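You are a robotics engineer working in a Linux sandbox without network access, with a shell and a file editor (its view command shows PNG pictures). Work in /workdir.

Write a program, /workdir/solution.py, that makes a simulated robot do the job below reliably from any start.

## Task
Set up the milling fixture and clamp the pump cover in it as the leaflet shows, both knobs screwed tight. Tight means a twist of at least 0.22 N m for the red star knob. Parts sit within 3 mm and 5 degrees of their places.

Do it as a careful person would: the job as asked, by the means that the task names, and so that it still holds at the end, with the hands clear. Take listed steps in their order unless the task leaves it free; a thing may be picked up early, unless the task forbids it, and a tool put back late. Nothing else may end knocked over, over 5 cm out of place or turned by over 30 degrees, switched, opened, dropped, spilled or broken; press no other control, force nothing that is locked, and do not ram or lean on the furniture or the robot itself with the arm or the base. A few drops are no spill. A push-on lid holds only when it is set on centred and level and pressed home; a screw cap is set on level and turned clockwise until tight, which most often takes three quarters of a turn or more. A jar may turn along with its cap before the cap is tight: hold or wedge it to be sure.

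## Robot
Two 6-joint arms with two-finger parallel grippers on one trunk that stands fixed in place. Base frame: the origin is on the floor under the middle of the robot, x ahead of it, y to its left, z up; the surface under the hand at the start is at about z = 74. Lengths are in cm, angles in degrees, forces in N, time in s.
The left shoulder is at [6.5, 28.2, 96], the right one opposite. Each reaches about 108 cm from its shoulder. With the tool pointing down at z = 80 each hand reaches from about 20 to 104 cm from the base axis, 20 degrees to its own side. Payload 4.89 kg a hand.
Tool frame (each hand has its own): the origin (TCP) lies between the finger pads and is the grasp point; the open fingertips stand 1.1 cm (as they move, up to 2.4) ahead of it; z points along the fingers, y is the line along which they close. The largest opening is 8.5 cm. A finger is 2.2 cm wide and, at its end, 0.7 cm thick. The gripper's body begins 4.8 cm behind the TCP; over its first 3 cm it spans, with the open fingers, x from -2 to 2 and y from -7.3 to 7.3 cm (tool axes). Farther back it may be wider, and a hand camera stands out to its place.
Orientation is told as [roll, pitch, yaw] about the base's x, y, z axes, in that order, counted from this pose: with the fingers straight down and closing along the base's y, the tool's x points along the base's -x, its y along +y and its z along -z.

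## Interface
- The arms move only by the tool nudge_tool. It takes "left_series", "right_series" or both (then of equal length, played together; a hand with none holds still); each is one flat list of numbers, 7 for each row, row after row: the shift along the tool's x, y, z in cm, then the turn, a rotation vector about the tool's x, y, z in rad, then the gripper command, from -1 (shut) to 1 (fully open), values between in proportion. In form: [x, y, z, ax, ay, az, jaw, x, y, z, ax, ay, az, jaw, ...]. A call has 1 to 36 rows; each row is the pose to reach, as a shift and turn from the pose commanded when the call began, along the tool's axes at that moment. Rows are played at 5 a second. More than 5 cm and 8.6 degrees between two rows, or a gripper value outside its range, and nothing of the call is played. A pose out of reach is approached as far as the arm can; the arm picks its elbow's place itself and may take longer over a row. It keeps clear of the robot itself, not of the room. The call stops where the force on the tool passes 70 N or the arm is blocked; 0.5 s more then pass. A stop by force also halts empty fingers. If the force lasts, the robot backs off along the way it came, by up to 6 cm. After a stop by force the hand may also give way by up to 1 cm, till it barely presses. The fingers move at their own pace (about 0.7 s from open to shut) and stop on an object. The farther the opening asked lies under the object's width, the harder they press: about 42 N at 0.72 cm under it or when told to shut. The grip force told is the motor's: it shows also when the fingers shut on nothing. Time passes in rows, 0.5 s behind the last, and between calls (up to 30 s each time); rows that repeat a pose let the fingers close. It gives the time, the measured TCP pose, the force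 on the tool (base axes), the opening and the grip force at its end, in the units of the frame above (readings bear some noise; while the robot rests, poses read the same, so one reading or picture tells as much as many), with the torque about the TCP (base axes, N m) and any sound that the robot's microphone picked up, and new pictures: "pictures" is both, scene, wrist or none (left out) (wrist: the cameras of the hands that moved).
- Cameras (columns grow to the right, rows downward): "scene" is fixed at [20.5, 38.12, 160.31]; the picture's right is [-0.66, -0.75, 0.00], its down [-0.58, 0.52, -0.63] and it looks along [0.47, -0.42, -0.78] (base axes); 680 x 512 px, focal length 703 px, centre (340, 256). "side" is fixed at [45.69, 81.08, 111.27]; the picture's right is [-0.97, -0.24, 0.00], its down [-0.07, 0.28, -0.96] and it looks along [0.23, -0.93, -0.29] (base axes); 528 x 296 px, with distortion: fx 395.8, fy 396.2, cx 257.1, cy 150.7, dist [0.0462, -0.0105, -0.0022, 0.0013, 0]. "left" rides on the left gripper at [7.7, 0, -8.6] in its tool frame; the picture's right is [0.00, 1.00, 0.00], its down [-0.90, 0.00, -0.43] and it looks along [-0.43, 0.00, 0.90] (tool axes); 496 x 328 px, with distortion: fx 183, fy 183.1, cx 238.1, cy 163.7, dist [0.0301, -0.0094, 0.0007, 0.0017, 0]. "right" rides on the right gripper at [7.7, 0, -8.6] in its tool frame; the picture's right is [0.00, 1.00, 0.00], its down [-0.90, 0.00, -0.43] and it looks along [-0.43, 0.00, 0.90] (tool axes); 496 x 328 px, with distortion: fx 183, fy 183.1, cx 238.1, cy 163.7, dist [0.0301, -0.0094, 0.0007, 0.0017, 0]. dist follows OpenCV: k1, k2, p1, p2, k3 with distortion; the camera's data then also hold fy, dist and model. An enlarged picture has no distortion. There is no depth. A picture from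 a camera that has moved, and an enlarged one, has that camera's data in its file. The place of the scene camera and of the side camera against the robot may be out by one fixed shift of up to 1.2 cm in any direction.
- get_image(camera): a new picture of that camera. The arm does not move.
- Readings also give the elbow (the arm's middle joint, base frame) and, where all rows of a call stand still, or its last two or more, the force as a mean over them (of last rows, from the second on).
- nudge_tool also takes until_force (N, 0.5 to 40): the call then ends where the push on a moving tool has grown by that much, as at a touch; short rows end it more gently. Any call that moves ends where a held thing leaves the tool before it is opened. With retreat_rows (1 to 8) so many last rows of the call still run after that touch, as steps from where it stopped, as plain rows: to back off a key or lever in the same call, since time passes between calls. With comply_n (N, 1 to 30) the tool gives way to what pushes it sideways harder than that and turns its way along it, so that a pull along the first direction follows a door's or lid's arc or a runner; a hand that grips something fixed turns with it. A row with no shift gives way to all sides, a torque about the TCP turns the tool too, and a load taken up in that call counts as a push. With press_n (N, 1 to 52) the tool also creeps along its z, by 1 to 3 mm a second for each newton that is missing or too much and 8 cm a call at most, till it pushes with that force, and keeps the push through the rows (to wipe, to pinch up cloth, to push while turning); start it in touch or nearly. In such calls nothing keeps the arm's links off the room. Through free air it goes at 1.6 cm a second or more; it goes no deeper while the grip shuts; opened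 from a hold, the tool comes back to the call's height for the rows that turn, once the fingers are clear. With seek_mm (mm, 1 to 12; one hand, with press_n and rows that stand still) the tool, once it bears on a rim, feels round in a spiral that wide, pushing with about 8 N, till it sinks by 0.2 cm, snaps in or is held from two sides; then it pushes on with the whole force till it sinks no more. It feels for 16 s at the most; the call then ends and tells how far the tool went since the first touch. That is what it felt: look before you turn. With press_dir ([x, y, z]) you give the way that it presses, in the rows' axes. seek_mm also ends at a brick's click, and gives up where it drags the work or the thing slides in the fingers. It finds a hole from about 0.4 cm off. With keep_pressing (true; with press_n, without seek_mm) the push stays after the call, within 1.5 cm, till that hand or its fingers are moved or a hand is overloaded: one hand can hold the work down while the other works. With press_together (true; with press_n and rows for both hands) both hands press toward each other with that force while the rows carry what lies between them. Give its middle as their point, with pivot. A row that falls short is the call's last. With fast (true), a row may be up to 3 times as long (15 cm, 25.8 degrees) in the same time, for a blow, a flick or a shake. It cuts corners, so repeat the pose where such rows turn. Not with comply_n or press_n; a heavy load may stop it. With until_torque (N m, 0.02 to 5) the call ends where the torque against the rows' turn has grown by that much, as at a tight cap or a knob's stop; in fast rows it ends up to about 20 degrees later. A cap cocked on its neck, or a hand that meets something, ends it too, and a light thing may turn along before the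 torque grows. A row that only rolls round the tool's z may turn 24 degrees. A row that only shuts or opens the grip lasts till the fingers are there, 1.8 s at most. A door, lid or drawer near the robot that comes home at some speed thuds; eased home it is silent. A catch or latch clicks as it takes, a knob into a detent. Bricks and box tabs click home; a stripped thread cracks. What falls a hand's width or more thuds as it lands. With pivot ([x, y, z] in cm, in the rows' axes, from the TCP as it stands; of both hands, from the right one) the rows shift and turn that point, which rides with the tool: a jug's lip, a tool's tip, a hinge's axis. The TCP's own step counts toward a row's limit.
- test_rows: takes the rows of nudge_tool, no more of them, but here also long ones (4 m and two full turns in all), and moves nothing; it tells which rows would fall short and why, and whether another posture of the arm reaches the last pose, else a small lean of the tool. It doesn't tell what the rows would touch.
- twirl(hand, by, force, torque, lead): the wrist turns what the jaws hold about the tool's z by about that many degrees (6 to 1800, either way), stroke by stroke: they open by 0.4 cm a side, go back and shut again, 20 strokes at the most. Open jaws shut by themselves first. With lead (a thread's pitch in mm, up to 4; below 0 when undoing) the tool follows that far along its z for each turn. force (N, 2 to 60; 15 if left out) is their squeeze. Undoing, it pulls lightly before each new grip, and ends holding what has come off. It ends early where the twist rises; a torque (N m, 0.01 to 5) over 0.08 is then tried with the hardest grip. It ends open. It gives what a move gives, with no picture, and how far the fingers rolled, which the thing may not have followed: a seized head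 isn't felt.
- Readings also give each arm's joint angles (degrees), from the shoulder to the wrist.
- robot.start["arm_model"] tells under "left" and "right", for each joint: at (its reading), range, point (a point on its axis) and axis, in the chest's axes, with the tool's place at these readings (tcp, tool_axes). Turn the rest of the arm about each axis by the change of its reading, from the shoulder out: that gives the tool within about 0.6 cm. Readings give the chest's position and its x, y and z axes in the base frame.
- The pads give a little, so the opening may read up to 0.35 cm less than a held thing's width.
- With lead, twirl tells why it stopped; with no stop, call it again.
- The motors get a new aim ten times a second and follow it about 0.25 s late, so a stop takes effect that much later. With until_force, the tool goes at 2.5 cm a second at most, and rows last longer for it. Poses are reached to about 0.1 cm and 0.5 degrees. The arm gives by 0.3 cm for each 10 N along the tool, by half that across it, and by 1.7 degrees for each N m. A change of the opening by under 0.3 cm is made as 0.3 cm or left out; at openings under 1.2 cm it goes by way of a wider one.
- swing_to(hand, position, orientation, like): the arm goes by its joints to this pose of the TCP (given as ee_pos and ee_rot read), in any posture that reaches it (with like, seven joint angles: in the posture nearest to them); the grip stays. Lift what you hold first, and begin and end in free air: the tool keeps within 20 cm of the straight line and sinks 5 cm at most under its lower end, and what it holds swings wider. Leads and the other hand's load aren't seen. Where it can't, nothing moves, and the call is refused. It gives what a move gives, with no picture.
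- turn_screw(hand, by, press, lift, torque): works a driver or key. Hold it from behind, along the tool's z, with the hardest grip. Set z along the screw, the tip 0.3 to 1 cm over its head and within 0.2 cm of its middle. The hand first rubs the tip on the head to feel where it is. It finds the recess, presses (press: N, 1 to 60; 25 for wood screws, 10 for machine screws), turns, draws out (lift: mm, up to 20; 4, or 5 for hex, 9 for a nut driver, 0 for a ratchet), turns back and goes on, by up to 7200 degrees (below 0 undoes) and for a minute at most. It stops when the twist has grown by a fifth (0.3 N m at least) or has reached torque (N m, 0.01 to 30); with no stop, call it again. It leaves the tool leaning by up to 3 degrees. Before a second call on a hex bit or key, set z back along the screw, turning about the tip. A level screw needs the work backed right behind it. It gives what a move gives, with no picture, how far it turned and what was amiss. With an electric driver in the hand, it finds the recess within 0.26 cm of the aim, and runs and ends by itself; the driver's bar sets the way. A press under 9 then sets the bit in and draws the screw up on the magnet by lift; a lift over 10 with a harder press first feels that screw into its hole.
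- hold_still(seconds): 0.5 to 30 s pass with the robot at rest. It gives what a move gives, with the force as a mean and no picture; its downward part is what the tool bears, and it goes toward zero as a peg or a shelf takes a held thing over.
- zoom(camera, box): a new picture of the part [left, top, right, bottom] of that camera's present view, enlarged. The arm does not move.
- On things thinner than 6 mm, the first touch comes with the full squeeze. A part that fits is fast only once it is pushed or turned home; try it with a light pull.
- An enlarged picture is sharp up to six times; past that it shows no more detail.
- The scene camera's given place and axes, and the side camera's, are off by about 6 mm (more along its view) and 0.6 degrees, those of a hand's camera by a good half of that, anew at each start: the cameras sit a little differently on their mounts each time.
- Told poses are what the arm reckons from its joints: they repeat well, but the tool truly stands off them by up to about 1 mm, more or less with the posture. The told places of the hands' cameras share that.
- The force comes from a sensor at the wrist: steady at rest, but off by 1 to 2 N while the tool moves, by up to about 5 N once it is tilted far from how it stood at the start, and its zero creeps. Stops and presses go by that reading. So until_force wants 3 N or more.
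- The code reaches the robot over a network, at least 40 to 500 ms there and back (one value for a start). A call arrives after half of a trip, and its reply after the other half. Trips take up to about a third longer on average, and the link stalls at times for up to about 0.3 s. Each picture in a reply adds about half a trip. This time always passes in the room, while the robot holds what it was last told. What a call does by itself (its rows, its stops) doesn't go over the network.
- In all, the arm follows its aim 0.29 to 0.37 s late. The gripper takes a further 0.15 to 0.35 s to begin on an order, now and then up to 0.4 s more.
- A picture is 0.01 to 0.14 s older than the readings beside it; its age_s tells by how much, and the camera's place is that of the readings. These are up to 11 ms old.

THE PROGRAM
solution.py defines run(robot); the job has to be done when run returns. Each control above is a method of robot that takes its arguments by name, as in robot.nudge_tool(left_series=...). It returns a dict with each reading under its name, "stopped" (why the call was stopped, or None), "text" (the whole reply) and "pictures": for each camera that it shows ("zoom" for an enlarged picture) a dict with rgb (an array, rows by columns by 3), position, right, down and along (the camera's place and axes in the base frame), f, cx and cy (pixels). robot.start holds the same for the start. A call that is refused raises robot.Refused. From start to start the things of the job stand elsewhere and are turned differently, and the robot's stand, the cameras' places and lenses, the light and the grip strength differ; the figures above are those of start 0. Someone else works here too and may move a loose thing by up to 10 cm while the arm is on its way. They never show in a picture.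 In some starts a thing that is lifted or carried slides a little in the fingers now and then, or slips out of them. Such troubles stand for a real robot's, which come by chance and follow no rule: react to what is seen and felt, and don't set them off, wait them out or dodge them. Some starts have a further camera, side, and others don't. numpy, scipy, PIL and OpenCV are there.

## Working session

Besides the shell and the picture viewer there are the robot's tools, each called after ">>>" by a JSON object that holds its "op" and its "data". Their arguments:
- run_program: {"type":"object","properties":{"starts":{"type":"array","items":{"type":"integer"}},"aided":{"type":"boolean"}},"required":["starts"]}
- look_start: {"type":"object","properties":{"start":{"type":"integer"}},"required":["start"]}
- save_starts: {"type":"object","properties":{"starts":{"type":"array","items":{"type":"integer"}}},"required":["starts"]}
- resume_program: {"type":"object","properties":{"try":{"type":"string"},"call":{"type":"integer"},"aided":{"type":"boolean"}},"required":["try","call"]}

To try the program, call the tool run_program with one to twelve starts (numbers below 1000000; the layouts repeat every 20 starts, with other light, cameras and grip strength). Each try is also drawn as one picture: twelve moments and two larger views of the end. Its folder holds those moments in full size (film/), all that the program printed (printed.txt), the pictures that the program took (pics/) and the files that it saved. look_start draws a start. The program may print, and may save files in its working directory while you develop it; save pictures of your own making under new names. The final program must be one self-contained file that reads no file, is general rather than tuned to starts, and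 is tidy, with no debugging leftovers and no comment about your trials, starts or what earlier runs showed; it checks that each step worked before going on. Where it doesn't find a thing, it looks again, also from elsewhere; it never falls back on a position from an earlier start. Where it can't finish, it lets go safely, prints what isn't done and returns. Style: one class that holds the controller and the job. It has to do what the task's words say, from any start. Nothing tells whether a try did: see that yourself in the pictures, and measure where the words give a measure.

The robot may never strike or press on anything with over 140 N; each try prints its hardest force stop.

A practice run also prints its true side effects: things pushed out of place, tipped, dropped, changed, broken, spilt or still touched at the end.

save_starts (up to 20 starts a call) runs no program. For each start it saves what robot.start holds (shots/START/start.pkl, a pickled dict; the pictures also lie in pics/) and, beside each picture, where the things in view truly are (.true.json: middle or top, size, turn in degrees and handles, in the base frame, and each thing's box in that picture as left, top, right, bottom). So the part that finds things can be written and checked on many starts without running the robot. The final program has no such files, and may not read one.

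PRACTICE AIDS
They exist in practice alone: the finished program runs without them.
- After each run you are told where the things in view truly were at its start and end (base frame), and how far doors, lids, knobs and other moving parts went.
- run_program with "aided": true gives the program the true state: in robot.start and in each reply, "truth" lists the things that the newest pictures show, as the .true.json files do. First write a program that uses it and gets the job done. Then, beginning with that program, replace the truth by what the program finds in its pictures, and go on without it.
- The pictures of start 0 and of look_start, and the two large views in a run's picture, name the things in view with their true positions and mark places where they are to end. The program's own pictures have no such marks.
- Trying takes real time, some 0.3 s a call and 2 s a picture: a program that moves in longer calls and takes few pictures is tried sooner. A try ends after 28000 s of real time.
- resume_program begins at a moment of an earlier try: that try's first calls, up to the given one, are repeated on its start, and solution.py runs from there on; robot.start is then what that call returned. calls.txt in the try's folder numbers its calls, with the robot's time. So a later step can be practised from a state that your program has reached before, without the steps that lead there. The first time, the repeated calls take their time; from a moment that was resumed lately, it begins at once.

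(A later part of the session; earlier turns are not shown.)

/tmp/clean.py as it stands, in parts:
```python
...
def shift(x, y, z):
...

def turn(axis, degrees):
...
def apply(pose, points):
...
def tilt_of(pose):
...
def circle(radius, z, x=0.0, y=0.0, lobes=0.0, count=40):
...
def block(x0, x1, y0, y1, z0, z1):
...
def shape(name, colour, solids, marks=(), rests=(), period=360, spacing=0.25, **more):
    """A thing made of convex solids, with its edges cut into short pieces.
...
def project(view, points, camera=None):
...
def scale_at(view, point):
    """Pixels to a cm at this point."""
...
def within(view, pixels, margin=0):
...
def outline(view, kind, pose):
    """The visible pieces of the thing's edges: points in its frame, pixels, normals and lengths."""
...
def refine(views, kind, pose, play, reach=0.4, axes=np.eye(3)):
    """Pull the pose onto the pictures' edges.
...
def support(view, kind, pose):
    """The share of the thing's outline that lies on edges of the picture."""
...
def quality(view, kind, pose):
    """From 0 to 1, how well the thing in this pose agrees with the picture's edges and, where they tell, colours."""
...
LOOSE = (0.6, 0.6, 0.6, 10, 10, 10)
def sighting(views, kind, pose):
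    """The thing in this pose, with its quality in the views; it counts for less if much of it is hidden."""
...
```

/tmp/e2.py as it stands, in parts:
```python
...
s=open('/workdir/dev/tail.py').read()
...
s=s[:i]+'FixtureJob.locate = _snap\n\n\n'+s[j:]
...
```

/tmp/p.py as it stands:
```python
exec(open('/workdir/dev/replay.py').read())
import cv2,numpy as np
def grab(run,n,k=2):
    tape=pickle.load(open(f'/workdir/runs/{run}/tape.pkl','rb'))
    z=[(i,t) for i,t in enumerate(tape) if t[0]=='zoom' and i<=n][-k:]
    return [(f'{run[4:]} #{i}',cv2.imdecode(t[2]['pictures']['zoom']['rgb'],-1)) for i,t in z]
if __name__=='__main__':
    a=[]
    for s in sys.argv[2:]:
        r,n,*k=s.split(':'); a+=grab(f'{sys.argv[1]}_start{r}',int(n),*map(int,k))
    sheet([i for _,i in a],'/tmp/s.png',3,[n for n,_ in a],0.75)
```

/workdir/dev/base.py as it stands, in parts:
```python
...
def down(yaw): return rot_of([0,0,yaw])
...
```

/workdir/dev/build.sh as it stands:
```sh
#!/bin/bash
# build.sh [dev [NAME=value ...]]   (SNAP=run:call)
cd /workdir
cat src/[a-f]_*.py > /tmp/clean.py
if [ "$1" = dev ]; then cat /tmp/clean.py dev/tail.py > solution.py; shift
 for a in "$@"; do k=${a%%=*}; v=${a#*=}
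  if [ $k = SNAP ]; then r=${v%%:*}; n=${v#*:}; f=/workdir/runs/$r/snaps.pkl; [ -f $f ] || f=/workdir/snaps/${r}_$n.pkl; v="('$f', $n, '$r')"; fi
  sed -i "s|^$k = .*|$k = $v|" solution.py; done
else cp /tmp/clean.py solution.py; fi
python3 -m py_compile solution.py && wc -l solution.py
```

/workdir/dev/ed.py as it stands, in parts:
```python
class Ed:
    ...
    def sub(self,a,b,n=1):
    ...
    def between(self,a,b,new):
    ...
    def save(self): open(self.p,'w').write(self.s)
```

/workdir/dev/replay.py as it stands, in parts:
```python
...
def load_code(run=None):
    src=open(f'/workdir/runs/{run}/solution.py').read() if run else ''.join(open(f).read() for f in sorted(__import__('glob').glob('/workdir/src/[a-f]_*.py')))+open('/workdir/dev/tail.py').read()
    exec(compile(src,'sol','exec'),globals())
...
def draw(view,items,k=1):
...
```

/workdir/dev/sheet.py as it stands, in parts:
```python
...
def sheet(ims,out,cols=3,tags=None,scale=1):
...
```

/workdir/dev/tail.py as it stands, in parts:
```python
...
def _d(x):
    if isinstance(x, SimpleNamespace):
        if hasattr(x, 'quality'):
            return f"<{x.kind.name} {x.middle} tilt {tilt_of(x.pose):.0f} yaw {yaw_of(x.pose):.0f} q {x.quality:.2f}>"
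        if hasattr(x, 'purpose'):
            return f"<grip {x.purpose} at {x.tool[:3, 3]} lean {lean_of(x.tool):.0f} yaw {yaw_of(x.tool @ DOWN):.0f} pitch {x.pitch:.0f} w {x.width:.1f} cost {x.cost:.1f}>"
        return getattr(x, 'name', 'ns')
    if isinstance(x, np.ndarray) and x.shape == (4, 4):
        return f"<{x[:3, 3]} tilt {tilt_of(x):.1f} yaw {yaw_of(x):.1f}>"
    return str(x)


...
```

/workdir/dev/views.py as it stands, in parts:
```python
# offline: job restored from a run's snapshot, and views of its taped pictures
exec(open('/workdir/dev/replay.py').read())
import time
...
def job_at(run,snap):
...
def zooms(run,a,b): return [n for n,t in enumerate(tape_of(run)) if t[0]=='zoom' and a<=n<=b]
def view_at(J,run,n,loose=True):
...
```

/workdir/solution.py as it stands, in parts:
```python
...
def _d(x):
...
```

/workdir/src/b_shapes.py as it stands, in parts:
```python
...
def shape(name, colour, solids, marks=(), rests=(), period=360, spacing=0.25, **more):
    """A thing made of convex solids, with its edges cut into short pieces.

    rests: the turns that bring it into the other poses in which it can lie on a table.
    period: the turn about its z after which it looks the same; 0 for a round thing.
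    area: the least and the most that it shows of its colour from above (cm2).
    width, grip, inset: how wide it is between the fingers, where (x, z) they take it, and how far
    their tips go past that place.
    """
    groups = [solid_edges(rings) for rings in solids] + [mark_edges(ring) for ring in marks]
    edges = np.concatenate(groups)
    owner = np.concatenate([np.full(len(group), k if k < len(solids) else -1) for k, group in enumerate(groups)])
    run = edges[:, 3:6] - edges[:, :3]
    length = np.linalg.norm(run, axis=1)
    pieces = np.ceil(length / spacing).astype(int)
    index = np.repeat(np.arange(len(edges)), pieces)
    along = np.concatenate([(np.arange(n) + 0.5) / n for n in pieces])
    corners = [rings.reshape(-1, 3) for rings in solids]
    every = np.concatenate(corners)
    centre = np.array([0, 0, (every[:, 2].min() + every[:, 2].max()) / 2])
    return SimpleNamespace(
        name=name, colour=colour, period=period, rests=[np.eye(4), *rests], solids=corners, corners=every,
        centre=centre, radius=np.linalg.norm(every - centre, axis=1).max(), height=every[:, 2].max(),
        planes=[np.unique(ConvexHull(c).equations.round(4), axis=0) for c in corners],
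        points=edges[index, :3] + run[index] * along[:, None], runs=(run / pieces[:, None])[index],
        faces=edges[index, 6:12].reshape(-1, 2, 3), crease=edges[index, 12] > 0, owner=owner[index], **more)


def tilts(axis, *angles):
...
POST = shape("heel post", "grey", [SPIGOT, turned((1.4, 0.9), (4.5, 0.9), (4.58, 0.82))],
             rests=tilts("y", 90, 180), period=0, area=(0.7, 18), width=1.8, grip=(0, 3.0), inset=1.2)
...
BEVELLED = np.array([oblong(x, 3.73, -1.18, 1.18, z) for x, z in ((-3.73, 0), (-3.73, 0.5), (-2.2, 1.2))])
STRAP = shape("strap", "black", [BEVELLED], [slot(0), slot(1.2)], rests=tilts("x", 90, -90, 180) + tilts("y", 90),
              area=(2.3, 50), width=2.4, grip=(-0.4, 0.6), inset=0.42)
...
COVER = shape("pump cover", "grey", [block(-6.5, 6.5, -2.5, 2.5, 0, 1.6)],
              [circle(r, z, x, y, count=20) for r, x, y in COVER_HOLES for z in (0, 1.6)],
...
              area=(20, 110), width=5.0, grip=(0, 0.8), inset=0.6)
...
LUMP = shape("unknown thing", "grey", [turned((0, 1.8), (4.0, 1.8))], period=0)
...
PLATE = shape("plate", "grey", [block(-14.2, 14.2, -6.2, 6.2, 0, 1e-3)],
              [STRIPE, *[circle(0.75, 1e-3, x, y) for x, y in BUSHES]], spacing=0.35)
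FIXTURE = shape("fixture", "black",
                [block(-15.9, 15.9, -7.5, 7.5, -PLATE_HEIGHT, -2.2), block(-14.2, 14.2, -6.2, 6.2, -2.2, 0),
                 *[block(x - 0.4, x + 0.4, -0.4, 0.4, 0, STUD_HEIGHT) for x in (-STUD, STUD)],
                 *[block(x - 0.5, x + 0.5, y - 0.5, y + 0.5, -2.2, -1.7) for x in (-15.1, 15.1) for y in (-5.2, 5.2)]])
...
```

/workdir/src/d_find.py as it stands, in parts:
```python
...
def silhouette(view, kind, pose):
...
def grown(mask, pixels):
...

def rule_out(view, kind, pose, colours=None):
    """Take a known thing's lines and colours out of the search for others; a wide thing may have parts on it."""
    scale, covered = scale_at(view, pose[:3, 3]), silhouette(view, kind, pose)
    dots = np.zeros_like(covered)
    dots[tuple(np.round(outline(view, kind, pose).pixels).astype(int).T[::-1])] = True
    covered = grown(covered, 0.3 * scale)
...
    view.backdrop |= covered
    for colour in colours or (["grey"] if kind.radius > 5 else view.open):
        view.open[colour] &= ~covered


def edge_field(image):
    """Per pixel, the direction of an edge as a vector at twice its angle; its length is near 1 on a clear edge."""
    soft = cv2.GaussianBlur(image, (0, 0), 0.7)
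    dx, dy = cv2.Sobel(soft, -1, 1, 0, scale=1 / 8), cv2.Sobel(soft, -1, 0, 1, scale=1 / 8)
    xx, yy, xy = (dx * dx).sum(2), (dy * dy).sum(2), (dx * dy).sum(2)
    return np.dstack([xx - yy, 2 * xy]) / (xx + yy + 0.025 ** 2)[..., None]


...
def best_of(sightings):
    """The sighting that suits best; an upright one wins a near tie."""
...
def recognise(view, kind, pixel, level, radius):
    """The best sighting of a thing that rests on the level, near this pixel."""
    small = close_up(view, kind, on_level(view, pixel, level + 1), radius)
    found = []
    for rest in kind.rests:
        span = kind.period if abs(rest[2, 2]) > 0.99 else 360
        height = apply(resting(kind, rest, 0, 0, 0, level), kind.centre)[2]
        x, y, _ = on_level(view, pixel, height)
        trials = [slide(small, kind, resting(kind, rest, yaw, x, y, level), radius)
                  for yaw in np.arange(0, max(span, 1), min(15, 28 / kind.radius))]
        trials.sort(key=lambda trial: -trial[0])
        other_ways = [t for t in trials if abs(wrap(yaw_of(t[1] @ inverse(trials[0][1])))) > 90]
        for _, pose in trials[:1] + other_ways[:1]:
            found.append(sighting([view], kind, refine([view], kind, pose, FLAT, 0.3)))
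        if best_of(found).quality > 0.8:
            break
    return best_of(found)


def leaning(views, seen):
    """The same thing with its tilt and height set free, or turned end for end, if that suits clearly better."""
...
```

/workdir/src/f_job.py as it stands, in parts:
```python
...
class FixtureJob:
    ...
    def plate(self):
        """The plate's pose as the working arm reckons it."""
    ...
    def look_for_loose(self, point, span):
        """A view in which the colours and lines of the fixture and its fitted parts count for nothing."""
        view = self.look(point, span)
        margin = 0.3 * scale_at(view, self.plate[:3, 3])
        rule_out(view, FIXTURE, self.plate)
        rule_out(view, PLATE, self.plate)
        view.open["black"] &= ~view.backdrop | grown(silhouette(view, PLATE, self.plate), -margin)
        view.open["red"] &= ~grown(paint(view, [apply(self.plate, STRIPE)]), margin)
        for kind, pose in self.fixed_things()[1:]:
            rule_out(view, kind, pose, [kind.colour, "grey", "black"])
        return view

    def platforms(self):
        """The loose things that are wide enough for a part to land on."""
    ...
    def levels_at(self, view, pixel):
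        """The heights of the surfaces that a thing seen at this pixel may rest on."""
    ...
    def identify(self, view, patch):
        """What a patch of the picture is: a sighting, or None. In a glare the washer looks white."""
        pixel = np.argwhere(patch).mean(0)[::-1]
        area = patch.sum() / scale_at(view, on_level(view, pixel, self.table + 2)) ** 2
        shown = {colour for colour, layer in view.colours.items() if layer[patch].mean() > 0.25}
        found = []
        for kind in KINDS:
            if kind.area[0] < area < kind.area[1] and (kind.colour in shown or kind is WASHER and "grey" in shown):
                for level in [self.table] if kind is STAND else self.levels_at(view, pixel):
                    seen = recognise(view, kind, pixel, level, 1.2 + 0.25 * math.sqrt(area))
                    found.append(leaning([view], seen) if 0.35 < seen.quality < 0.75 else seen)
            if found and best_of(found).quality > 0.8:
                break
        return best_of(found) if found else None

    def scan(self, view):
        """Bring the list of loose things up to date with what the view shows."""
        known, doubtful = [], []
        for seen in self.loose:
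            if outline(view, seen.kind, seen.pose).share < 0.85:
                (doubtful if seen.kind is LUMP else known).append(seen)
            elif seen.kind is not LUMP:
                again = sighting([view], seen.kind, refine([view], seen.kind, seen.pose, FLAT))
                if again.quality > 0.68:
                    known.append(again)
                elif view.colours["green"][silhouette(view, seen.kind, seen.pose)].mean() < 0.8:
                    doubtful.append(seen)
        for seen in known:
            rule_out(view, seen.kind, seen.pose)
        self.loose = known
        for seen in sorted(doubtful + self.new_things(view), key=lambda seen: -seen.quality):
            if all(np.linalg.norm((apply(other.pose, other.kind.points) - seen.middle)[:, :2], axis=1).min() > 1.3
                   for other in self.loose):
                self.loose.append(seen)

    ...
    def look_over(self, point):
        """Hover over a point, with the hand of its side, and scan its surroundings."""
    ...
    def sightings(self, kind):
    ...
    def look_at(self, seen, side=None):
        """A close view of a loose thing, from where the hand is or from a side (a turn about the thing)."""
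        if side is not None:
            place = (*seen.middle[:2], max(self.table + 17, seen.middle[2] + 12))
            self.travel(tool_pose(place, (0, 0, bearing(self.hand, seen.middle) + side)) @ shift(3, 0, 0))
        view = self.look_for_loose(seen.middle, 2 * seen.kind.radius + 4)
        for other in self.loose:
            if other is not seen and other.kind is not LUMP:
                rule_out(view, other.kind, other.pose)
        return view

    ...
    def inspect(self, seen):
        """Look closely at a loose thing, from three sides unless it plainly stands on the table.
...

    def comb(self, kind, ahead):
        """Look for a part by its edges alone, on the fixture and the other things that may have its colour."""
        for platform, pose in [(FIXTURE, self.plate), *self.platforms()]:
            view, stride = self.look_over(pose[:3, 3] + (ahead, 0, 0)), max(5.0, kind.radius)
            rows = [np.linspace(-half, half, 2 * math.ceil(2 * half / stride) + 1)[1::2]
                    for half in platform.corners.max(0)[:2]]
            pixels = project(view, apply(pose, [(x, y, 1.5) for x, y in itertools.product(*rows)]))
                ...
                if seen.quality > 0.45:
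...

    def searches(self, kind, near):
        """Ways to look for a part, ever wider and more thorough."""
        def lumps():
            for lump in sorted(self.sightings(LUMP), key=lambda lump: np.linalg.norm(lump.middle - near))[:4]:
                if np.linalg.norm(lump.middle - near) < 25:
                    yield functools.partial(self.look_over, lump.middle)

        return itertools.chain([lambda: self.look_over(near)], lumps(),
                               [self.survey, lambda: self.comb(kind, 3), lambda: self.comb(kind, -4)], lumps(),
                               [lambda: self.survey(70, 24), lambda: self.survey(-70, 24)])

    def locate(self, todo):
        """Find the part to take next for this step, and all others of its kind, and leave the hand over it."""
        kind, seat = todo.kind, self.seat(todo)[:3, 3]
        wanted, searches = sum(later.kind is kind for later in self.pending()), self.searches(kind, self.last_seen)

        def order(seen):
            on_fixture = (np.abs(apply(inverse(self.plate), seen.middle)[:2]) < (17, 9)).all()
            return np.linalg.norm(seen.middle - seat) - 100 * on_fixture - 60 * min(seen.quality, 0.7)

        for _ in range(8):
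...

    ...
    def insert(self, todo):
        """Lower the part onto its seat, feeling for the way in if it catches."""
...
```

```bash
cd /workdir && python3 dev/sum2.py 022 | cut -c1-200; python3 dev/lg.py 022_start61 180 600 | grep -v "^ <\|SNAP" | head -70; python3 dev/lg.py 022_start65 140 300 | grep -v "^ <"; python3 dev/lg.py 022_start62 330 500 | grep -v "^ <"
```

```text
== 022_start60 ['END t 858.2 calls 329 cpu 213'] drops 5 stress 5 surveys 1
    #329 r  Stopped: steps done
== 022_start61 ['END t 1625.5 calls 543 cpu 692'] drops 7 stress 5 surveys 3
    #378 l  the pump cover (middle) does not go in.
    #543 r  Stopped: time up
== 022_start62 ['END t 1490.8 calls 437 cpu 502'] drops 5 stress 4 surveys 8
    #433 r  Stopped: no heel post is in sight.
== 022_start63 ['END t 863.4 calls 293 cpu 335'] drops 3 stress 2 surveys 2
    #293 l  Stopped: steps done
== 022_start64 ['END t 1214.3 calls 432 cpu 322'] drops 5 stress 5 surveys 2
    #432 l  Stopped: steps done
== 022_start65 ['END t 818.1 calls 232 cpu 477'] drops 2 stress 1 surveys 4
    #228 l  Stopped: no pump cover is in sight.
== 022_start66 ['END t 1470.2 calls 451 cpu 546'] drops 5 stress 5 surveys 5
    #451 l  Stopped: steps done
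== 022_start67 ['END t 1471.6 calls 506 cpu 526'] drops 8 stress 5 surveys 3
    #506 l  Stopped: steps done
== 022_start68 ['END t 979.0 calls 306 cpu 333'] drops 4 stress 4 surveys 2
    #306 l  Stopped: steps done
== 022_start69 ['END t 1417.6 calls 464 cpu 430'] drops 7 stress 5 surveys 5
    #272 r  the pump cover is not as it was seen before.
    #464 l  Stopped: steps done
== 022_start70 ['END t 1217.2 calls 395 cpu 414'] drops 3 stress 3 surveys 3
    #395 l  Stopped: steps done
== 022_start71 ['END t 1232.7 calls 422 cpu 356'] drops 5 stress 5 surveys 4
    #358 r  the heel post is not as it was seen before.
    #422 r  Stopped: steps done
== /workdir/runs/022_start61
 #181 {'press_n': 13} rows 12 pos [63.47, -2.19, 80.08] F [-2.6, 1.5, 12.0] Tz -0.02 w 1.96 
 [#184 l] on_seat(small pin (right)) -> <small pin [63.39 -2.05 78.38] tilt 0 yaw -90 q 0.81> 
 [#187 r] look_over([47.04 -5.79 74.98]) -> ns clutter 1
 [#188 r] inspect <pump cover [47.18 -5.83 74.97] tilt 0 yaw -145 q 0.80> 
 [#193 r] take <grip fit at [47.18 -5.83 76.42] lean 0 yaw 35 pitch 0 w 5.0 cost 0.2>
 #194 {} rows 17 pos [62.46, 0.14, 87.28] F [0.6, 0.2, 0.0] Tz -0.02 w 0.0 STRESS row 9 
 [#198 r] on_seat(pump cover (middle), 0) -> None 
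 [#201 l] look_over([62.46 0.14 87.28]) -> ns clutter 15
 [#222 r] survey() -> None 
 [#230 l] inspect <pump cover [52.07 0.28 75.51] tilt 12 yaw -97 q 0.83> 
 [#236 r] take <grip fit at [51.47 -1.91 77.07] lean 12 yaw 83 pitch 0 w 5.0 cost 3.9>
 #237 {} rows 14 pos [56.23, -2.02, 87.31] F [0.2, 0.4, -0.9] Tz -0.03 w 0.0 STRESS row 2 
 [#245 l] inspect <pump cover [52.14 0.03 74.92] tilt 0 yaw -89 q 0.79> 
 [#250 l] inspect <pump cover [52.14 0.03 74.9 ] tilt 0 yaw -89 q 0.78> 
[#250 l] drag(<pump cover [52.14 0.03 74.9 ] tilt 0 yaw -89 q 0.78>) ...
 #254 {'press_n': 5, 'until_force': 18} rows 13 pos [49.84, 0.04, 78.01] F [4.2, -0.5, 5.7] Tz -0.01 w 0.0 
 [#264 l] inspect None 
 [#271 l] inspect <pump cover [49.91 -0. 74.87] tilt 0 yaw -89 q 0.86> 
 [#276 l] take <grip fit at [49.91 -0. 76.52] lean 0 yaw -89 pitch 0 w 5.0 cost 1.3>
 #277 {} rows 15 pos [59.3, 0.12, 87.32] F [-0.4, -0.6, 0.4] Tz -0.02 w 0.0 STRESS row 5 
 [#283 l] look_over([52.28 0.43 76.65]) -> ns clutter 19
 [#288 l] inspect <pump cover [52.29 0.43 76.55] tilt 90 yaw 100 q 0.67> 
 [#293 l] take <grip move at [52.28 0.43 80.27] lean 0 yaw -80 pitch 0 w 1.6 cost 4.3>
 [#344 l] inspect <pump cover [54.37 43.89 74.87] tilt 0 yaw 19 q 0.81> 
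 [#349 l] take <grip fit at [54.37 43.89 76.32] lean 0 yaw 19 pitch 0 w 5.0 cost 0.2>
 #355 {'press_n': 13} rows 12 pos [62.51, 0.06, 82.92] F [-1.0, -0.1, 11.5] Tz -0.01 w 4.99 
 #357 {'press_n': 13, 'seek_mm': 3} rows 12 pos [62.28, 0.19, 82.9] F [-1.4, -2.9, 6.1] Tz 0.03 w 4.99 
 #365 {'press_n': 13} rows 12 pos [62.5, 0.06, 82.88] F [-0.4, -0.2, 9.5] Tz -0.01 w 4.99 
 #367 {'press_n': 13, 'seek_mm': 3} rows 12 pos [62.77, 0.04, 82.89] F [0.7, 0.6, 5.1] Tz -0.02 w 4.99 
 #375 {'press_n': 13} rows 12 pos [62.48, 0.03, 82.9] F [-2.3, 0.8, 10.2] Tz -0.03 w 4.99 
 #377 {'press_n': 13, 'seek_mm': 3} rows 12 pos [62.77, -0.06, 82.91] F [0.1, 3.0, 6.4] Tz 0.0 w 4.99 
Trying again: the pump cover (middle) does not go in.
 [#396 l] inspect <pump cover [53.93 45.04 74.85] tilt 179 yaw 20 q 0.89> 
 [#401 l] take <grip turn at [54.27 45.16 76.43] lean 35 yaw 20 pitch -55 w 5.0 cost 5.1>
 [#411 l] inspect <pump cover [57.1 52.87 74.9 ] tilt 0 yaw 71 q 0.92> 
 [#416 l] take <grip fit at [57.1 52.88 76.35] lean 0 yaw 71 pitch 0 w 5.0 cost 0.3>
 #417 {} rows 35 pos [61.86, 6.01, 87.2] F [0.3, 0.3, 0.1] Tz -0.02 w 0.0 STRESS row 24 
 [#428 l] inspect <pump cover [60.87 19.62 76.07] tilt 32 yaw -0 q 0.80> 
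 [#437 l] inspect <pump cover [60.85 19.62 76.08] tilt 32 yaw -0 q 0.81> 
[#437 l] drag(<pump cover [60.85 19.62 76.08] tilt 32 yaw -0 q 0.81>) ...
 #441 {'press_n': 5, 'until_force': 18} rows 13 pos [58.39, 20.96, 80.06] F [2.6, -2.3, 3.0] Tz -0.01 w 0.0 
 [#446 l] look_over([60.85 19.62 76.08]) -> ns clutter 58
 [#451 l] inspect <pump cover [59.24 18.94 75.9 ] tilt 26 yaw 0 q 0.77> 
 [#460 l] inspect <pump cover [59.25 18.92 75.88] tilt 26 yaw 0 q 0.76> 
[#460 l] drag(<pump cover [59.25 18.92 75.88] tilt 26 yaw 0 q 0.76>) ...
 #464 {'press_n': 5, 'until_force': 18} rows 13 pos [56.75, 20.33, 78.91] F [0.6, 0.1, 0.7] Tz -0.02 w 0.0 
 [#474 l] inspect <pump cover [58.66 18.61 74.88] tilt 0 yaw -0 q 0.78> 
 [#479 l] take <grip move at [52.74 18.61 76.32] lean 0 yaw -0 pitch 0 w 5.0 cost 7.3>
 [#492 l] inspect <pump cover [59.98 48.11 74.88] tilt 0 yaw 20 q 0.91> 
 [#497 l] take <grip fit at [59.97 48.11 76.33] lean 0 yaw 20 pitch 0 w 5.0 cost 0.2>
 #498 {} rows 33 pos [62.33, 1.96, 87.08] F [-0.1, 0.5, 0.0] Tz -0.04 w 0.0 STRESS row 24 
 [#502 l] on_seat(pump cover (middle), 0) -> None 
 [#525 r] survey() -> None 
[#525 r] comb(pump cover, 3) ...
 [#530 l] look_over([62.27 9.1 79.26]) -> ns clutter 2
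 [#535 l] inspect <pump cover [62.26 9.09 79.3 ] tilt 17 yaw -38 q 0.66> 
 [#542 l] inspect <pump cover [62.25 9.09 79.33] tilt 17 yaw -38 q 0.67> 
Stopped: time up
END t 1625.5 calls 543 cpu 692

== /workdir/runs/022_start65
 [#142 l] take <grip fit at [54.78 11.62 76.29] lean 0 yaw -24 pitch 0 w 5.0 cost 0.2>
 #143 {} rows 23 pos [72.45, 4.95, 85.19] F [-0.6, 0.6, 1.3] Tz 0.02 w 0.0 STRESS row 17 
 [#147 l] on_seat(pump cover (middle), 0) -> None 
[#147 l] SNAP 148 pump cover (middle)
 [#170 r] survey() -> None 
[#170 r] comb(pump cover, 3) ...
[#175 l] comb(pump cover, -4) ...
 [#184 l] inspect None 
 [#207 r] survey(70, 24) -> None 
 [#228 l] survey(-70, 24) -> None 
Stopped: no pump cover is in sight.
Not done: pump cover (middle), heel post (left), heel post (right), strap (left), strap (right), washer (left), washer (right), star knob (left), star knob (right)
END t 818.1 calls 232 cpu 477

== /workdir/runs/022_start62
 [#336 l] survey(-70, 24) -> None 
 [#339 l] inspect <heel post [83.41 43.76 76.38] tilt 0 yaw 0 q 0.86> 
 [#344 l] take <grip fit at [83.41 43.76 78.31] lean 0 yaw 6 pitch 0 w 1.8 cost 0.2>
 #345 {} rows 26 pos [67.47, 11.75, 83.81] F [0.0, 1.4, -0.7] Tz 0.02 w 0.0 STRESS row 21 
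 [#349 l] on_seat(heel post (left), 0) -> <heel post [67.5 11.81 78.22] tilt 0 yaw -90 q 0.70> 
[#349 l] SNAP 353 heel post (right)
 [#372 r] survey() -> None 
[#372 r] comb(heel post, 3) ...
[#377 l] comb(heel post, -4) ...
 [#404 r] survey(70, 24) -> None 
 [#407 l] look_over([88.51 21.14 75. ]) -> ns clutter 100
 [#412 l] inspect None 
 [#433 r] survey(-70, 24) -> None 
Stopped: no heel post is in sight.
Not done: heel post (right), strap (left), strap (right), washer (left), washer (right), star knob (left), star knob (right)
END t 1490.8 calls 437 cpu 502
```

```bash
cd /workdir && python3 /tmp/p.py 022 65:149:1 65:175:1 65:177:1 62:351:1 62:377:1 62:379:1 61:270:2 61:288:1; grep -A14 "#170 r\] survey" runs/022_start65/log.txt;  grep -A12 "#372 r\] survey" runs/022_start62/log.txt
```

```text
  [510s #170 r] survey() -> None 
      <star knob [59.89 -9.21 75.27] tilt 0 yaw 21 q 0.87>
      <star knob [ 87.7  -26.81  75.27] tilt 0 yaw 65 q 0.86>
      <washer [ 73.56 -22.71  74.48] tilt 0 yaw 0 q 0.90>
      <washer [83.97  2.02 74.48] tilt 0 yaw -0 q 0.91>
      <strap [ 81.7  -35.2   74.71] tilt 0 yaw -23 q 0.88>
      <strap [ 89.74 -11.36  74.68] tilt 0 yaw 170 q 0.84>
      <pin stand [71.44 32.95 75.09] tilt 0 yaw 90 q 0.90>
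      <heel post [61.32 42.27 76.39] tilt 0 yaw -1 q 0.80>
      <heel post [59.71 29.55 76.39] tilt 0 yaw 0 q 0.72>
      <washer [88.27 32.6  74.19] tilt 98 yaw -91 q 0.61>
[510s #170 r] comb(pump cover, 3) ...
  [528s #173 l] look_over([75.57  4.92 77.5 ]) -> ns clutter 0
  [563s #175 l] look_over([74.44 32.95 74.04]) -> ns clutter 0
[563s #175 l] comb(pump cover, -4) ...
  [1234s #372 r] survey() -> None 
      <star knob [ 69.39 -40.57  75.3 ] tilt 0 yaw 67 q 0.71>
      <star knob [ 73.88 -26.27  75.3 ] tilt 0 yaw 5 q 0.72>
      <washer [ 69.89 -33.95  74.51] tilt 0 yaw -1 q 0.78>
      <strap [ 55.57 -34.26  74.74] tilt 0 yaw -86 q 0.80>
      <washer [ 51.63 -15.05  74.49] tilt 0 yaw -0 q 0.81>
      <pin stand [66.52 27.97 74.96] tilt 0 yaw 90 q 0.89>
      <strap [ 58.69 -22.17  74.7 ] tilt 0 yaw 96 q 0.83>
      <washer [105.68 -31.67  75.25] tilt 90 yaw 81 q 0.61>
      <washer [68.07 10.19 79.54] tilt 76 yaw 42 q 0.68>
      <washer [69.46  7.47 78.47] tilt 90 yaw -148 q 0.63>
      <washer [90.54 21.06 76.47] tilt 103 yaw -113 q 0.59>
[1234s #372 r] comb(heel post, 3) ...
```

View /tmp/s.png

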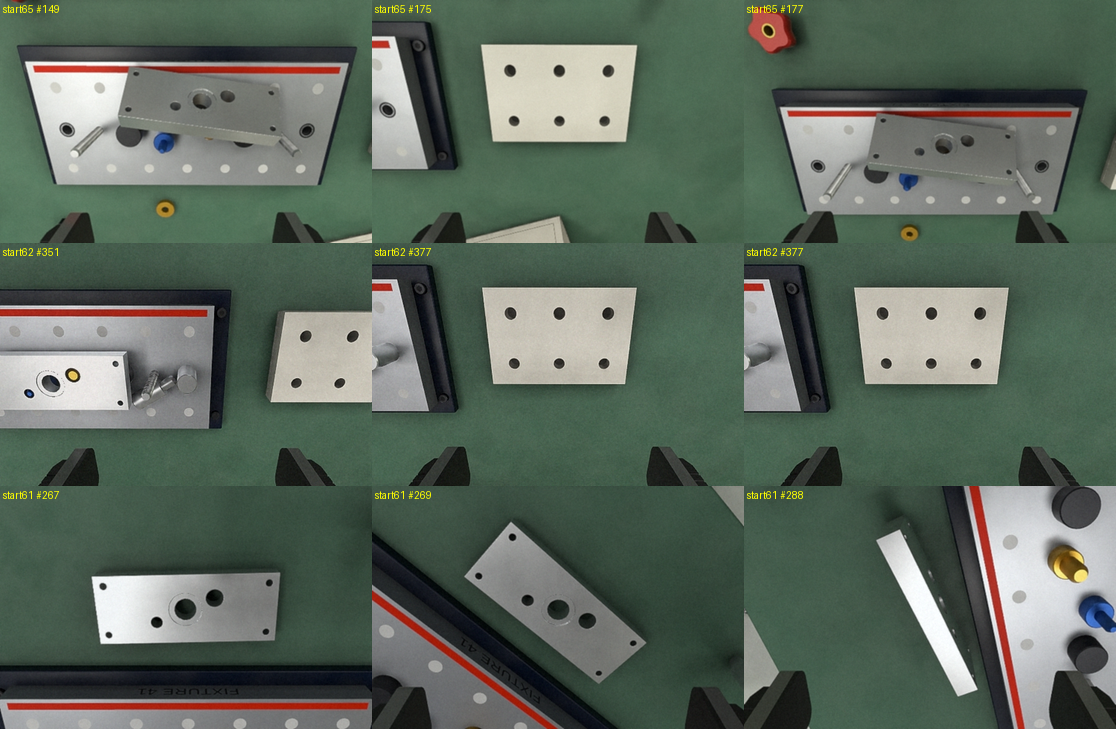

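```bash
cd /workdir && cat > /tmp/e5.py <<'EOF'
import sys; sys.path.insert(0,'/workdir/dev')
from ed import Ed
e=Ed('b_shapes.py')
e.sub('''rests=tilts("x", 90, -90, 180) + tilts("y", 90, -90), spacing=0.35,''','''rests=tilts("x", 180, 90, -90, 28, -28) + tilts("y", 90, -90, 20, -20), spacing=0.35,''')
e.sub('rests=tilts("x", 90, -90, 180) + tilts("y", 90),','rests=tilts("x", 180, 90, -90) + tilts("y", 90),')
e.sub('other poses in which it can lie on a table.','other poses in which it may lie or lean.')
e.save()
e=Ed('d_find.py')
e.sub('''        if best_of(found).quality > 0.8:
            break
    return best_of(found)''','''        if best_of(found).quality > 0.8 and (kind.period < 360 or rest is not kind.rests[0]):
            break
    return best_of(found)''')
e.sub('''    """The best sighting of a thing that rests on the level, near this pixel."""''','''    """The best sighting of a thing that rests on the level near this pixel; a flat one is also tried upside down."""''')
e.between('def rule_out(','def edge_field(','''def rule_out(view, kind, pose, colours, lines=True):
    """Take these colours of a known thing, and its lines, out of the search for other things."""
    scale, dots = scale_at(view, pose[:3, 3]), np.zeros_like(view.lines)
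    dots[tuple(np.round(outline(view, kind, pose).pixels).astype(int).T[::-1])] = lines
    covered = grown(silhouette(view, kind, pose), 0.3 * scale)
    view.lines &= ~grown(dots, (0.3 if kind is FIXTURE else 0.22) * scale)
    view.backdrop |= covered
    for colour in colours:
        view.open[colour] &= ~covered


def rule_out_loose(view, seen):
    """A wide thing may have parts on it, and a doubtful one may be something else."""
    rule_out(view, seen.kind, seen.pose, ["grey"] if seen.kind.radius > 5 else view.open, seen.quality > 0.72)


''')
e.save()
e=Ed('f_job.py')
e.sub('rule_out(view, seen.kind, seen.pose)','rule_out_loose(view, seen)',2)
e.sub('''            if other is not seen and other.kind is not LUMP:
                rule_out(view, other.kind, other.pose)''','''            if other is not seen and other.quality > 0.72:
                rule_out_loose(view, other)''')
e.sub('rule_out(view, FIXTURE, self.plate)','rule_out(view, FIXTURE, self.plate, ["grey"])').sub('rule_out(view, PLATE, self.plate)','rule_out(view, PLATE, self.plate, [])')
e.sub('''                    found.append(leaning([view], seen) if 0.35 < seen.quality < 0.75 else seen)
''','''                    seen = leaning([view], seen) if 0.35 < seen.quality < 0.75 else seen
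                    if kind.colour in shown or tilt_of(seen.pose) < 1:
                        found.append(seen)
''')
e.sub('In a glare the washer looks white.','In a glare a flat washer looks white.')
e.save()
EOF
python3 /tmp/e5.py
cat > /tmp/t1.py <<'EOF'
exec(open('/workdir/dev/views.py').read())
cases=[('022_start65',148,173,COVER),('022_start65',148,177,COVER),('022_start62',353,375,POST),('022_start62',353,381,POST),('021_start68',213,214,COVER)]
cases=[cases[int(i)] for i in sys.argv[2:]]
ims=[];nm=[]
for run,snap,n,kind in cases:
    J=job_at(run,snap); n=zooms(run,0,n)[-1]; view=view_at(J,run,n); t=time.time()
    J.loose=[s for s in J.loose if s.quality>0.7]; J.scan(view); print([_d(s) for s in J.loose if np.linalg.norm(s.middle-J.plate[:3,3])<16])
    platform,pose=FIXTURE,J.plate; stride=max(5.0,kind.radius)
    rows = [np.linspace(-half, half, 2 * math.ceil(2 * half / stride) + 1)[1::2] for half in platform.corners.max(0)[:2]]
    pixels = project(view, apply(pose, [(x, y, 1.5) for x, y in itertools.product(*rows)]))
    found = [recognise(view, kind, pixel, level, 0.7 * stride) for pixel in pixels for level in J.levels_at(view, pixel)]
    found = [leaning([view], seen) for seen in sorted(found, key=lambda seen: -seen.quality)[:8]]
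    found.sort(key=lambda s:-s.quality)
    print(run,n,round(time.time()-t),[_d(f) for f in found[:4]],flush=True)
    im=draw(view,[(kind,found[1].pose,(0,255,255)),(kind,found[0].pose)]); im[~view.lines]//=2; ims.append(im); nm.append(run)
sheet(ims,sys.argv[1],3,nm,1)
EOF
export OMP_NUM_THREADS=1; (timeout 570 python3 /tmp/t1.py /tmp/s1.png 0 2 3 &  timeout 570 python3 /tmp/t1.py /tmp/s2.png 1 4 2; wait); python3 -c "
import cv2,numpy as np
cv2.imwrite('/tmp/s.png',np.vstack([cv2.imread('/tmp/s1.png'),cv2.imread('/tmp/s2.png')]))"
```

```text
['<washer [83.8   2.19 74.48] tilt 0 yaw -0 q 0.76>']
022_start65 177 158 ['<pump cover [69.74  6.33 78.34] tilt 3 yaw 82 q 0.47>', '<pump cover [69.8   6.26 78.17] tilt 4 yaw 82 q 0.42>', '<pump cover [69.73  6.32 78.22] tilt 0 yaw 82 q 0.42>', '<pump cover [75.73  8.31 78.16] tilt 20 yaw 72 q 0.29>']
['<washer [83.86  2.21 74.48] tilt 0 yaw -0 q 0.81>']
022_start65 173 162 ['<pump cover [69.53  7.37 82.93] tilt 94 yaw 35 q 0.36>', '<pump cover [69.1  6.5 78.2] tilt 0 yaw -106 q 0.33>', '<pump cover [75.63 12.   78.89] tilt 169 yaw 82 q 0.31>', '<pump cover [69.22  6.46 78.19] tilt 0 yaw -105 q 0.31>']
[]
022_start62 375 14 ['<heel post [66.73 -0.24 83.96] tilt 11 yaw 180 q 0.61>', '<heel post [72.8   2.53 78.22] tilt 90 yaw -62 q 0.33>', '<heel post [67.42  7.55 81.42] tilt 90 yaw 111 q 0.33>', '<heel post [61.06 -2.8  78.22] tilt 90 yaw -99 q 0.32>']
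[]
022_start62 380 18 ['<heel post [59.67 -8.07 78.4 ] tilt 90 yaw 93 q 0.35>', '<heel post [71.38  7.36 78.4 ] tilt 90 yaw -49 q 0.34>', '<heel post [64.51 -2.5  81.6 ] tilt 90 yaw -107 q 0.34>', '<heel post [59.6  -7.53 78.4 ] tilt 90 yaw -84 q 0.33>']
['<star knob [ 84.2  -11.42  75.24] tilt 0 yaw 17 q 0.79>']
021_start68 214 130 ['<pump cover [65.45 -7.54 79.61] tilt 90 yaw 90 q 0.45>', '<pump cover [ 65.45 -11.34  80.53] tilt 90 yaw -90 q 0.44>', '<pump cover [70.85 -6.31 78.44] tilt 171 yaw 93 q 0.39>', '<pump cover [70.85 -5.09 78.17] tilt 171 yaw 92 q 0.33>']
[]
022_start62 375 13 ['<heel post [66.73 -0.24 83.96] tilt 11 yaw 180 q 0.61>', '<heel post [72.8   2.53 78.22] tilt 90 yaw -62 q 0.33>', '<heel post [67.42  7.55 81.42] tilt 90 yaw 111 q 0.33>', '<heel post [61.06 -2.8  78.22] tilt 90 yaw -99 q 0.32>']
```

View /tmp/s.png

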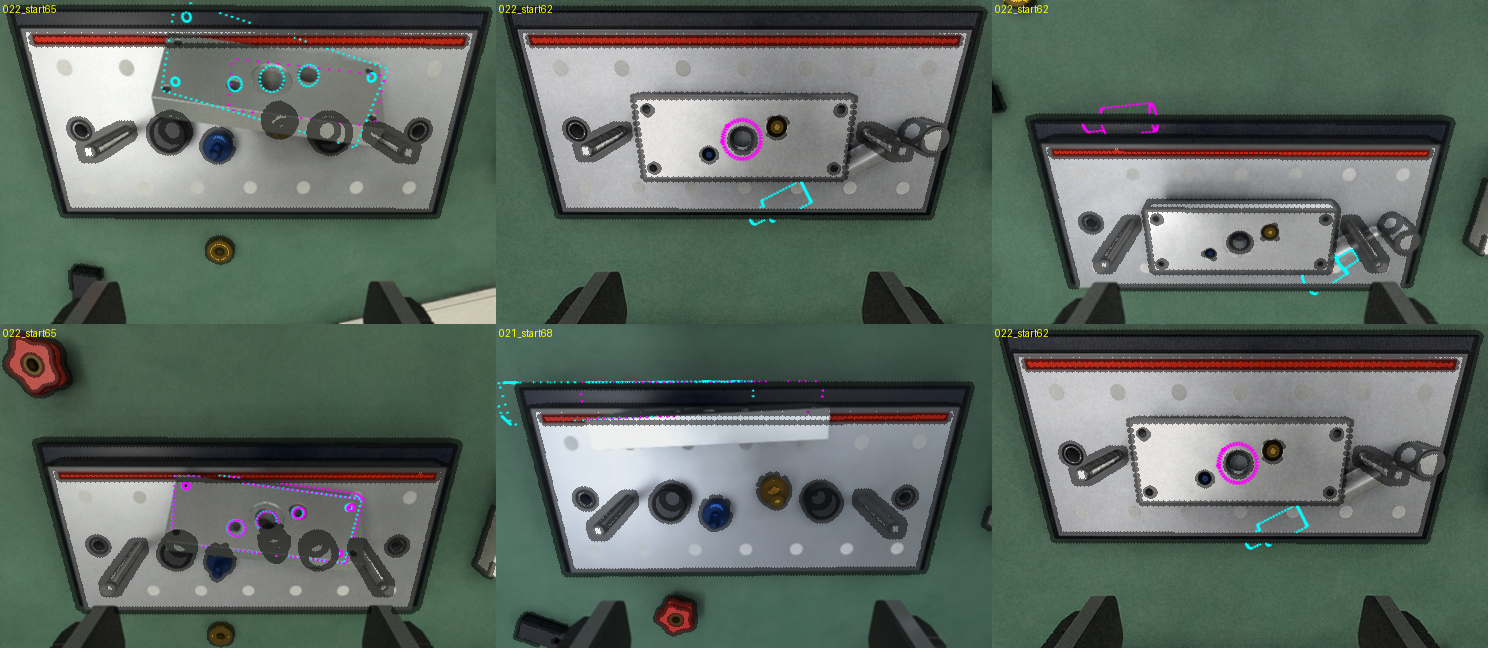

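```bash
cd /workdir && cat > /tmp/t4.py <<'EOF'
exec(open('/workdir/dev/views.py').read())
run='022_start65'; J=job_at(run,148); vs=[view_at(J,run,n) for n in (149,173,177)]
best=[]
for rx in (-50,-40,-30,30,40,50):
  for ry in (-15,0,15):
    pose=shift(69.6,6.3,79.9)@turn('z',-98)@turn('y',ry)@turn('x',rx)@shift(*-COVER.centre)
    pose=refine(vs,COVER,refine(vs,COVER,pose,LOOSE,.8),LOOSE,.3); best.append(sighting(vs,COVER,pose))
b=best_of(best); print(_d(b),Rotation.from_matrix(b.pose[:3,:3]).as_euler('xyz',degrees=True),[(round(quality(v,COVER,b.pose),2),round(outline(v,COVER,b.pose).share,2)) for v in vs])
ims=[draw(v,[(COVER,b.pose)]) for v in vs]
run='022_start61'; J=job_at(run,200)
for n in (188,267,392):
    n=zooms(run,0,n)[-1]; v=view_at(J,run,n,False); s=recognise(v,COVER,(248,164),J.table,3); print(_d(s))
    for z in (0,1.6):
        print([ (r,round(support(v,shape('r','grey',[block(-.1,.1,-.1,.1,0,1.6)],[circle(r,z,0.1,0)]),s.pose),2)) for r in (1.0,1.05,1.1,1.15,1.2,1.25,1.3)])
    ims.append(v.rgb)
sheet(ims,'/tmp/s.png',3,list('abcdef'),1)
EOF
python3 /tmp/t4.py
```

```text
<pump cover [69.65  6.35 79.71] tilt 48 yaw -98 q 0.64> [ 47.64   0.12 -97.52] [(np.float64(0.63), np.float64(0.7)), (np.float64(0.64), np.float64(0.71)), (np.float64(0.65), np.float64(0.63))]
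<pump cover [47.19 -5.83 74.97] tilt 0 yaw -145 q 0.80>
[(1.0, 0.19), (1.05, 0.19), (1.1, 0.19), (1.15, 0.19), (1.2, 0.19), (1.25, 0.19), (1.3, 0.19)]
[(1.0, 0.11), (1.05, 0.25), (1.1, 0.47), (1.15, 0.5), (1.2, 0.44), (1.25, 0.53), (1.3, 0.4)]
<pump cover [49.9  -0.01 74.92] tilt 0 yaw -89 q 0.86>
[(1.0, 0.38), (1.05, 0.38), (1.1, 0.38), (1.15, 0.38), (1.2, 0.38), (1.25, 0.38), (1.3, 0.38)]
[(1.0, 0.2), (1.05, 0.29), (1.1, 0.51), (1.15, 0.57), (1.2, 0.51), (1.25, 0.64), (1.3, 0.46)]
<pump cover [53.93 45.03 74.91] tilt 180 yaw 20 q 0.90>
[(1.0, 0.16), (1.05, 0.13), (1.1, 0.14), (1.15, 0.15), (1.2, 0.14), (1.25, 0.13), (1.3, 0.13)]
[(1.0, 0.24), (1.05, 0.24), (1.1, 0.24), (1.15, 0.24), (1.2, 0.24), (1.25, 0.24), (1.3, 0.24)]
```

View /tmp/s.png

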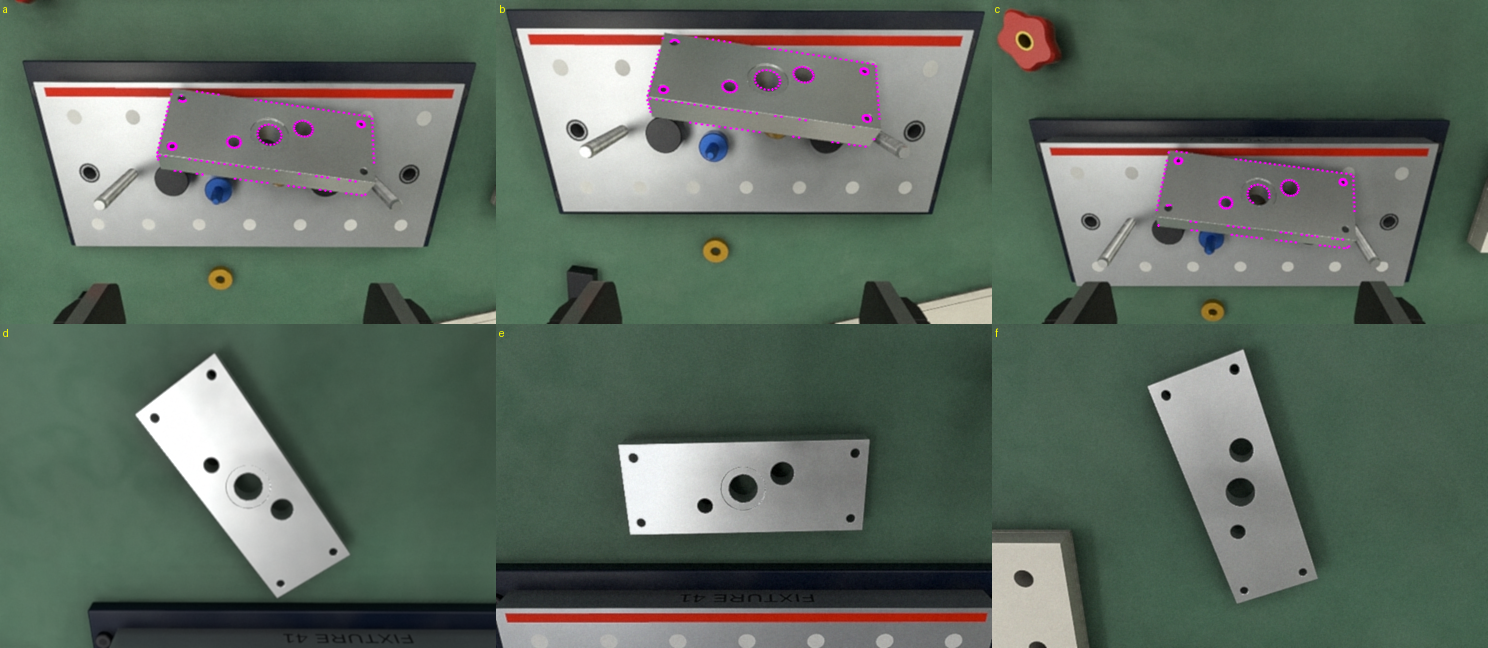

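```bash
cd /workdir && cat > /tmp/e6.py <<'EOF'
import sys; sys.path.insert(0,'/workdir/dev')
from ed import Ed
e=Ed('b_shapes.py')
e.sub('tilts("x", 180, 90, -90, 28, -28) + tilts("y", 90, -90, 20, -20)','tilts("x", 180, 90, -90, 25, -25, 48, -48) + tilts("y", 90, -90)').save()
e=Ed('f_job.py')
e.between('    def comb(','    def searches(','''    def comb(self, kind, platform, pose, station):
        """Look for a part by its edges alone, on a thing that may have its colour, from a station over that thing."""
        view, stride = self.look_over(apply(pose, station)), max(5.0, kind.radius)
        rows = [np.linspace(-half, half, 2 * math.ceil(2 * half / stride) + 1)[1::2]
                for half in platform.corners.max(0)[:2]]
        pixels = project(view, apply(pose, [(x, y, 1.5) for x, y in itertools.product(*rows)]))
        found = [recognise(view, kind, pixel, level, 0.7 * stride)
                 for pixel in pixels[within(view, pixels)] for level in self.levels_at(view, pixel)]
        found = [leaning([view], seen) for seen in sorted(found, key=lambda seen: -seen.quality)[:8]]
        for seen in sorted(found, key=lambda seen: -seen.quality)[:3]:
            if seen.quality > 0.4:
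                self.look_over(seen.middle)
                if self.inspect(seen):
                    return

''')
e.between('    def searches(','    def locate(','''    def searches(self, kind, near):
        """Ways to look for a part, ever wider and more thorough."""
        def lumps():
            for lump in sorted(self.sightings(LUMP), key=lambda lump: np.linalg.norm(lump.middle - near))[:4]:
                if np.linalg.norm(lump.middle - near) < 25:
                    yield functools.partial(self.look_over, lump.middle)

        yield functools.partial(self.look_over, near)
        yield from lumps()
        yield self.survey
        for station in ((0, -3, 0), (-9, 3, 0), (9, 3, 0)):
            yield functools.partial(self.comb, kind, FIXTURE, self.plate, station)
        for platform, pose in self.platforms():
            yield functools.partial(self.comb, kind, platform, pose, (0, 0, 0))
        yield from lumps()
        for yaw in (70, -70):
            yield functools.partial(self.survey, yaw, 24)

''')
e.save()
s=open('/workdir/dev/tail.py').read()
s=s.replace("    return str(x)\n","    return str(x)\n")
open('/workdir/dev/tail.py','w').write(s)
EOF
python3 /tmp/e6.py; export OMP_NUM_THREADS=1; (timeout 570 python3 /tmp/t1.py /tmp/s1.png 0 &  timeout 570 python3 /tmp/t1.py /tmp/s2.png 1; wait); dev/build.sh dev STRESS=0.7 OVER=0.4 "ONLY='pad pin'" STEPS=4 TMAX=1300 DROPS=8 SEED=3
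```

```text
['<washer [83.86  2.21 74.48] tilt 0 yaw -0 q 0.81>']
022_start65 173 129 ['<pump cover [69.63  6.37 79.74] tilt 50 yaw -98 q 0.65>', '<pump cover [69.65  6.36 79.76] tilt 48 yaw -97 q 0.64>', '<pump cover [69.65  6.36 79.76] tilt 48 yaw -97 q 0.64>', '<pump cover [69.63  6.37 79.74] tilt 48 yaw -98 q 0.60>']
['<washer [83.8   2.19 74.48] tilt 0 yaw -0 q 0.76>']
022_start65 177 152 ['<pump cover [69.64  6.34 79.77] tilt 48 yaw -98 q 0.65>', '<pump cover [69.64  6.34 79.77] tilt 48 yaw -98 q 0.65>', '<pump cover [69.8   6.26 78.17] tilt 4 yaw 82 q 0.42>', '<pump cover [65.67 10.94 79.78] tilt 48 yaw -97 q 0.33>']
1799 solution.py
```

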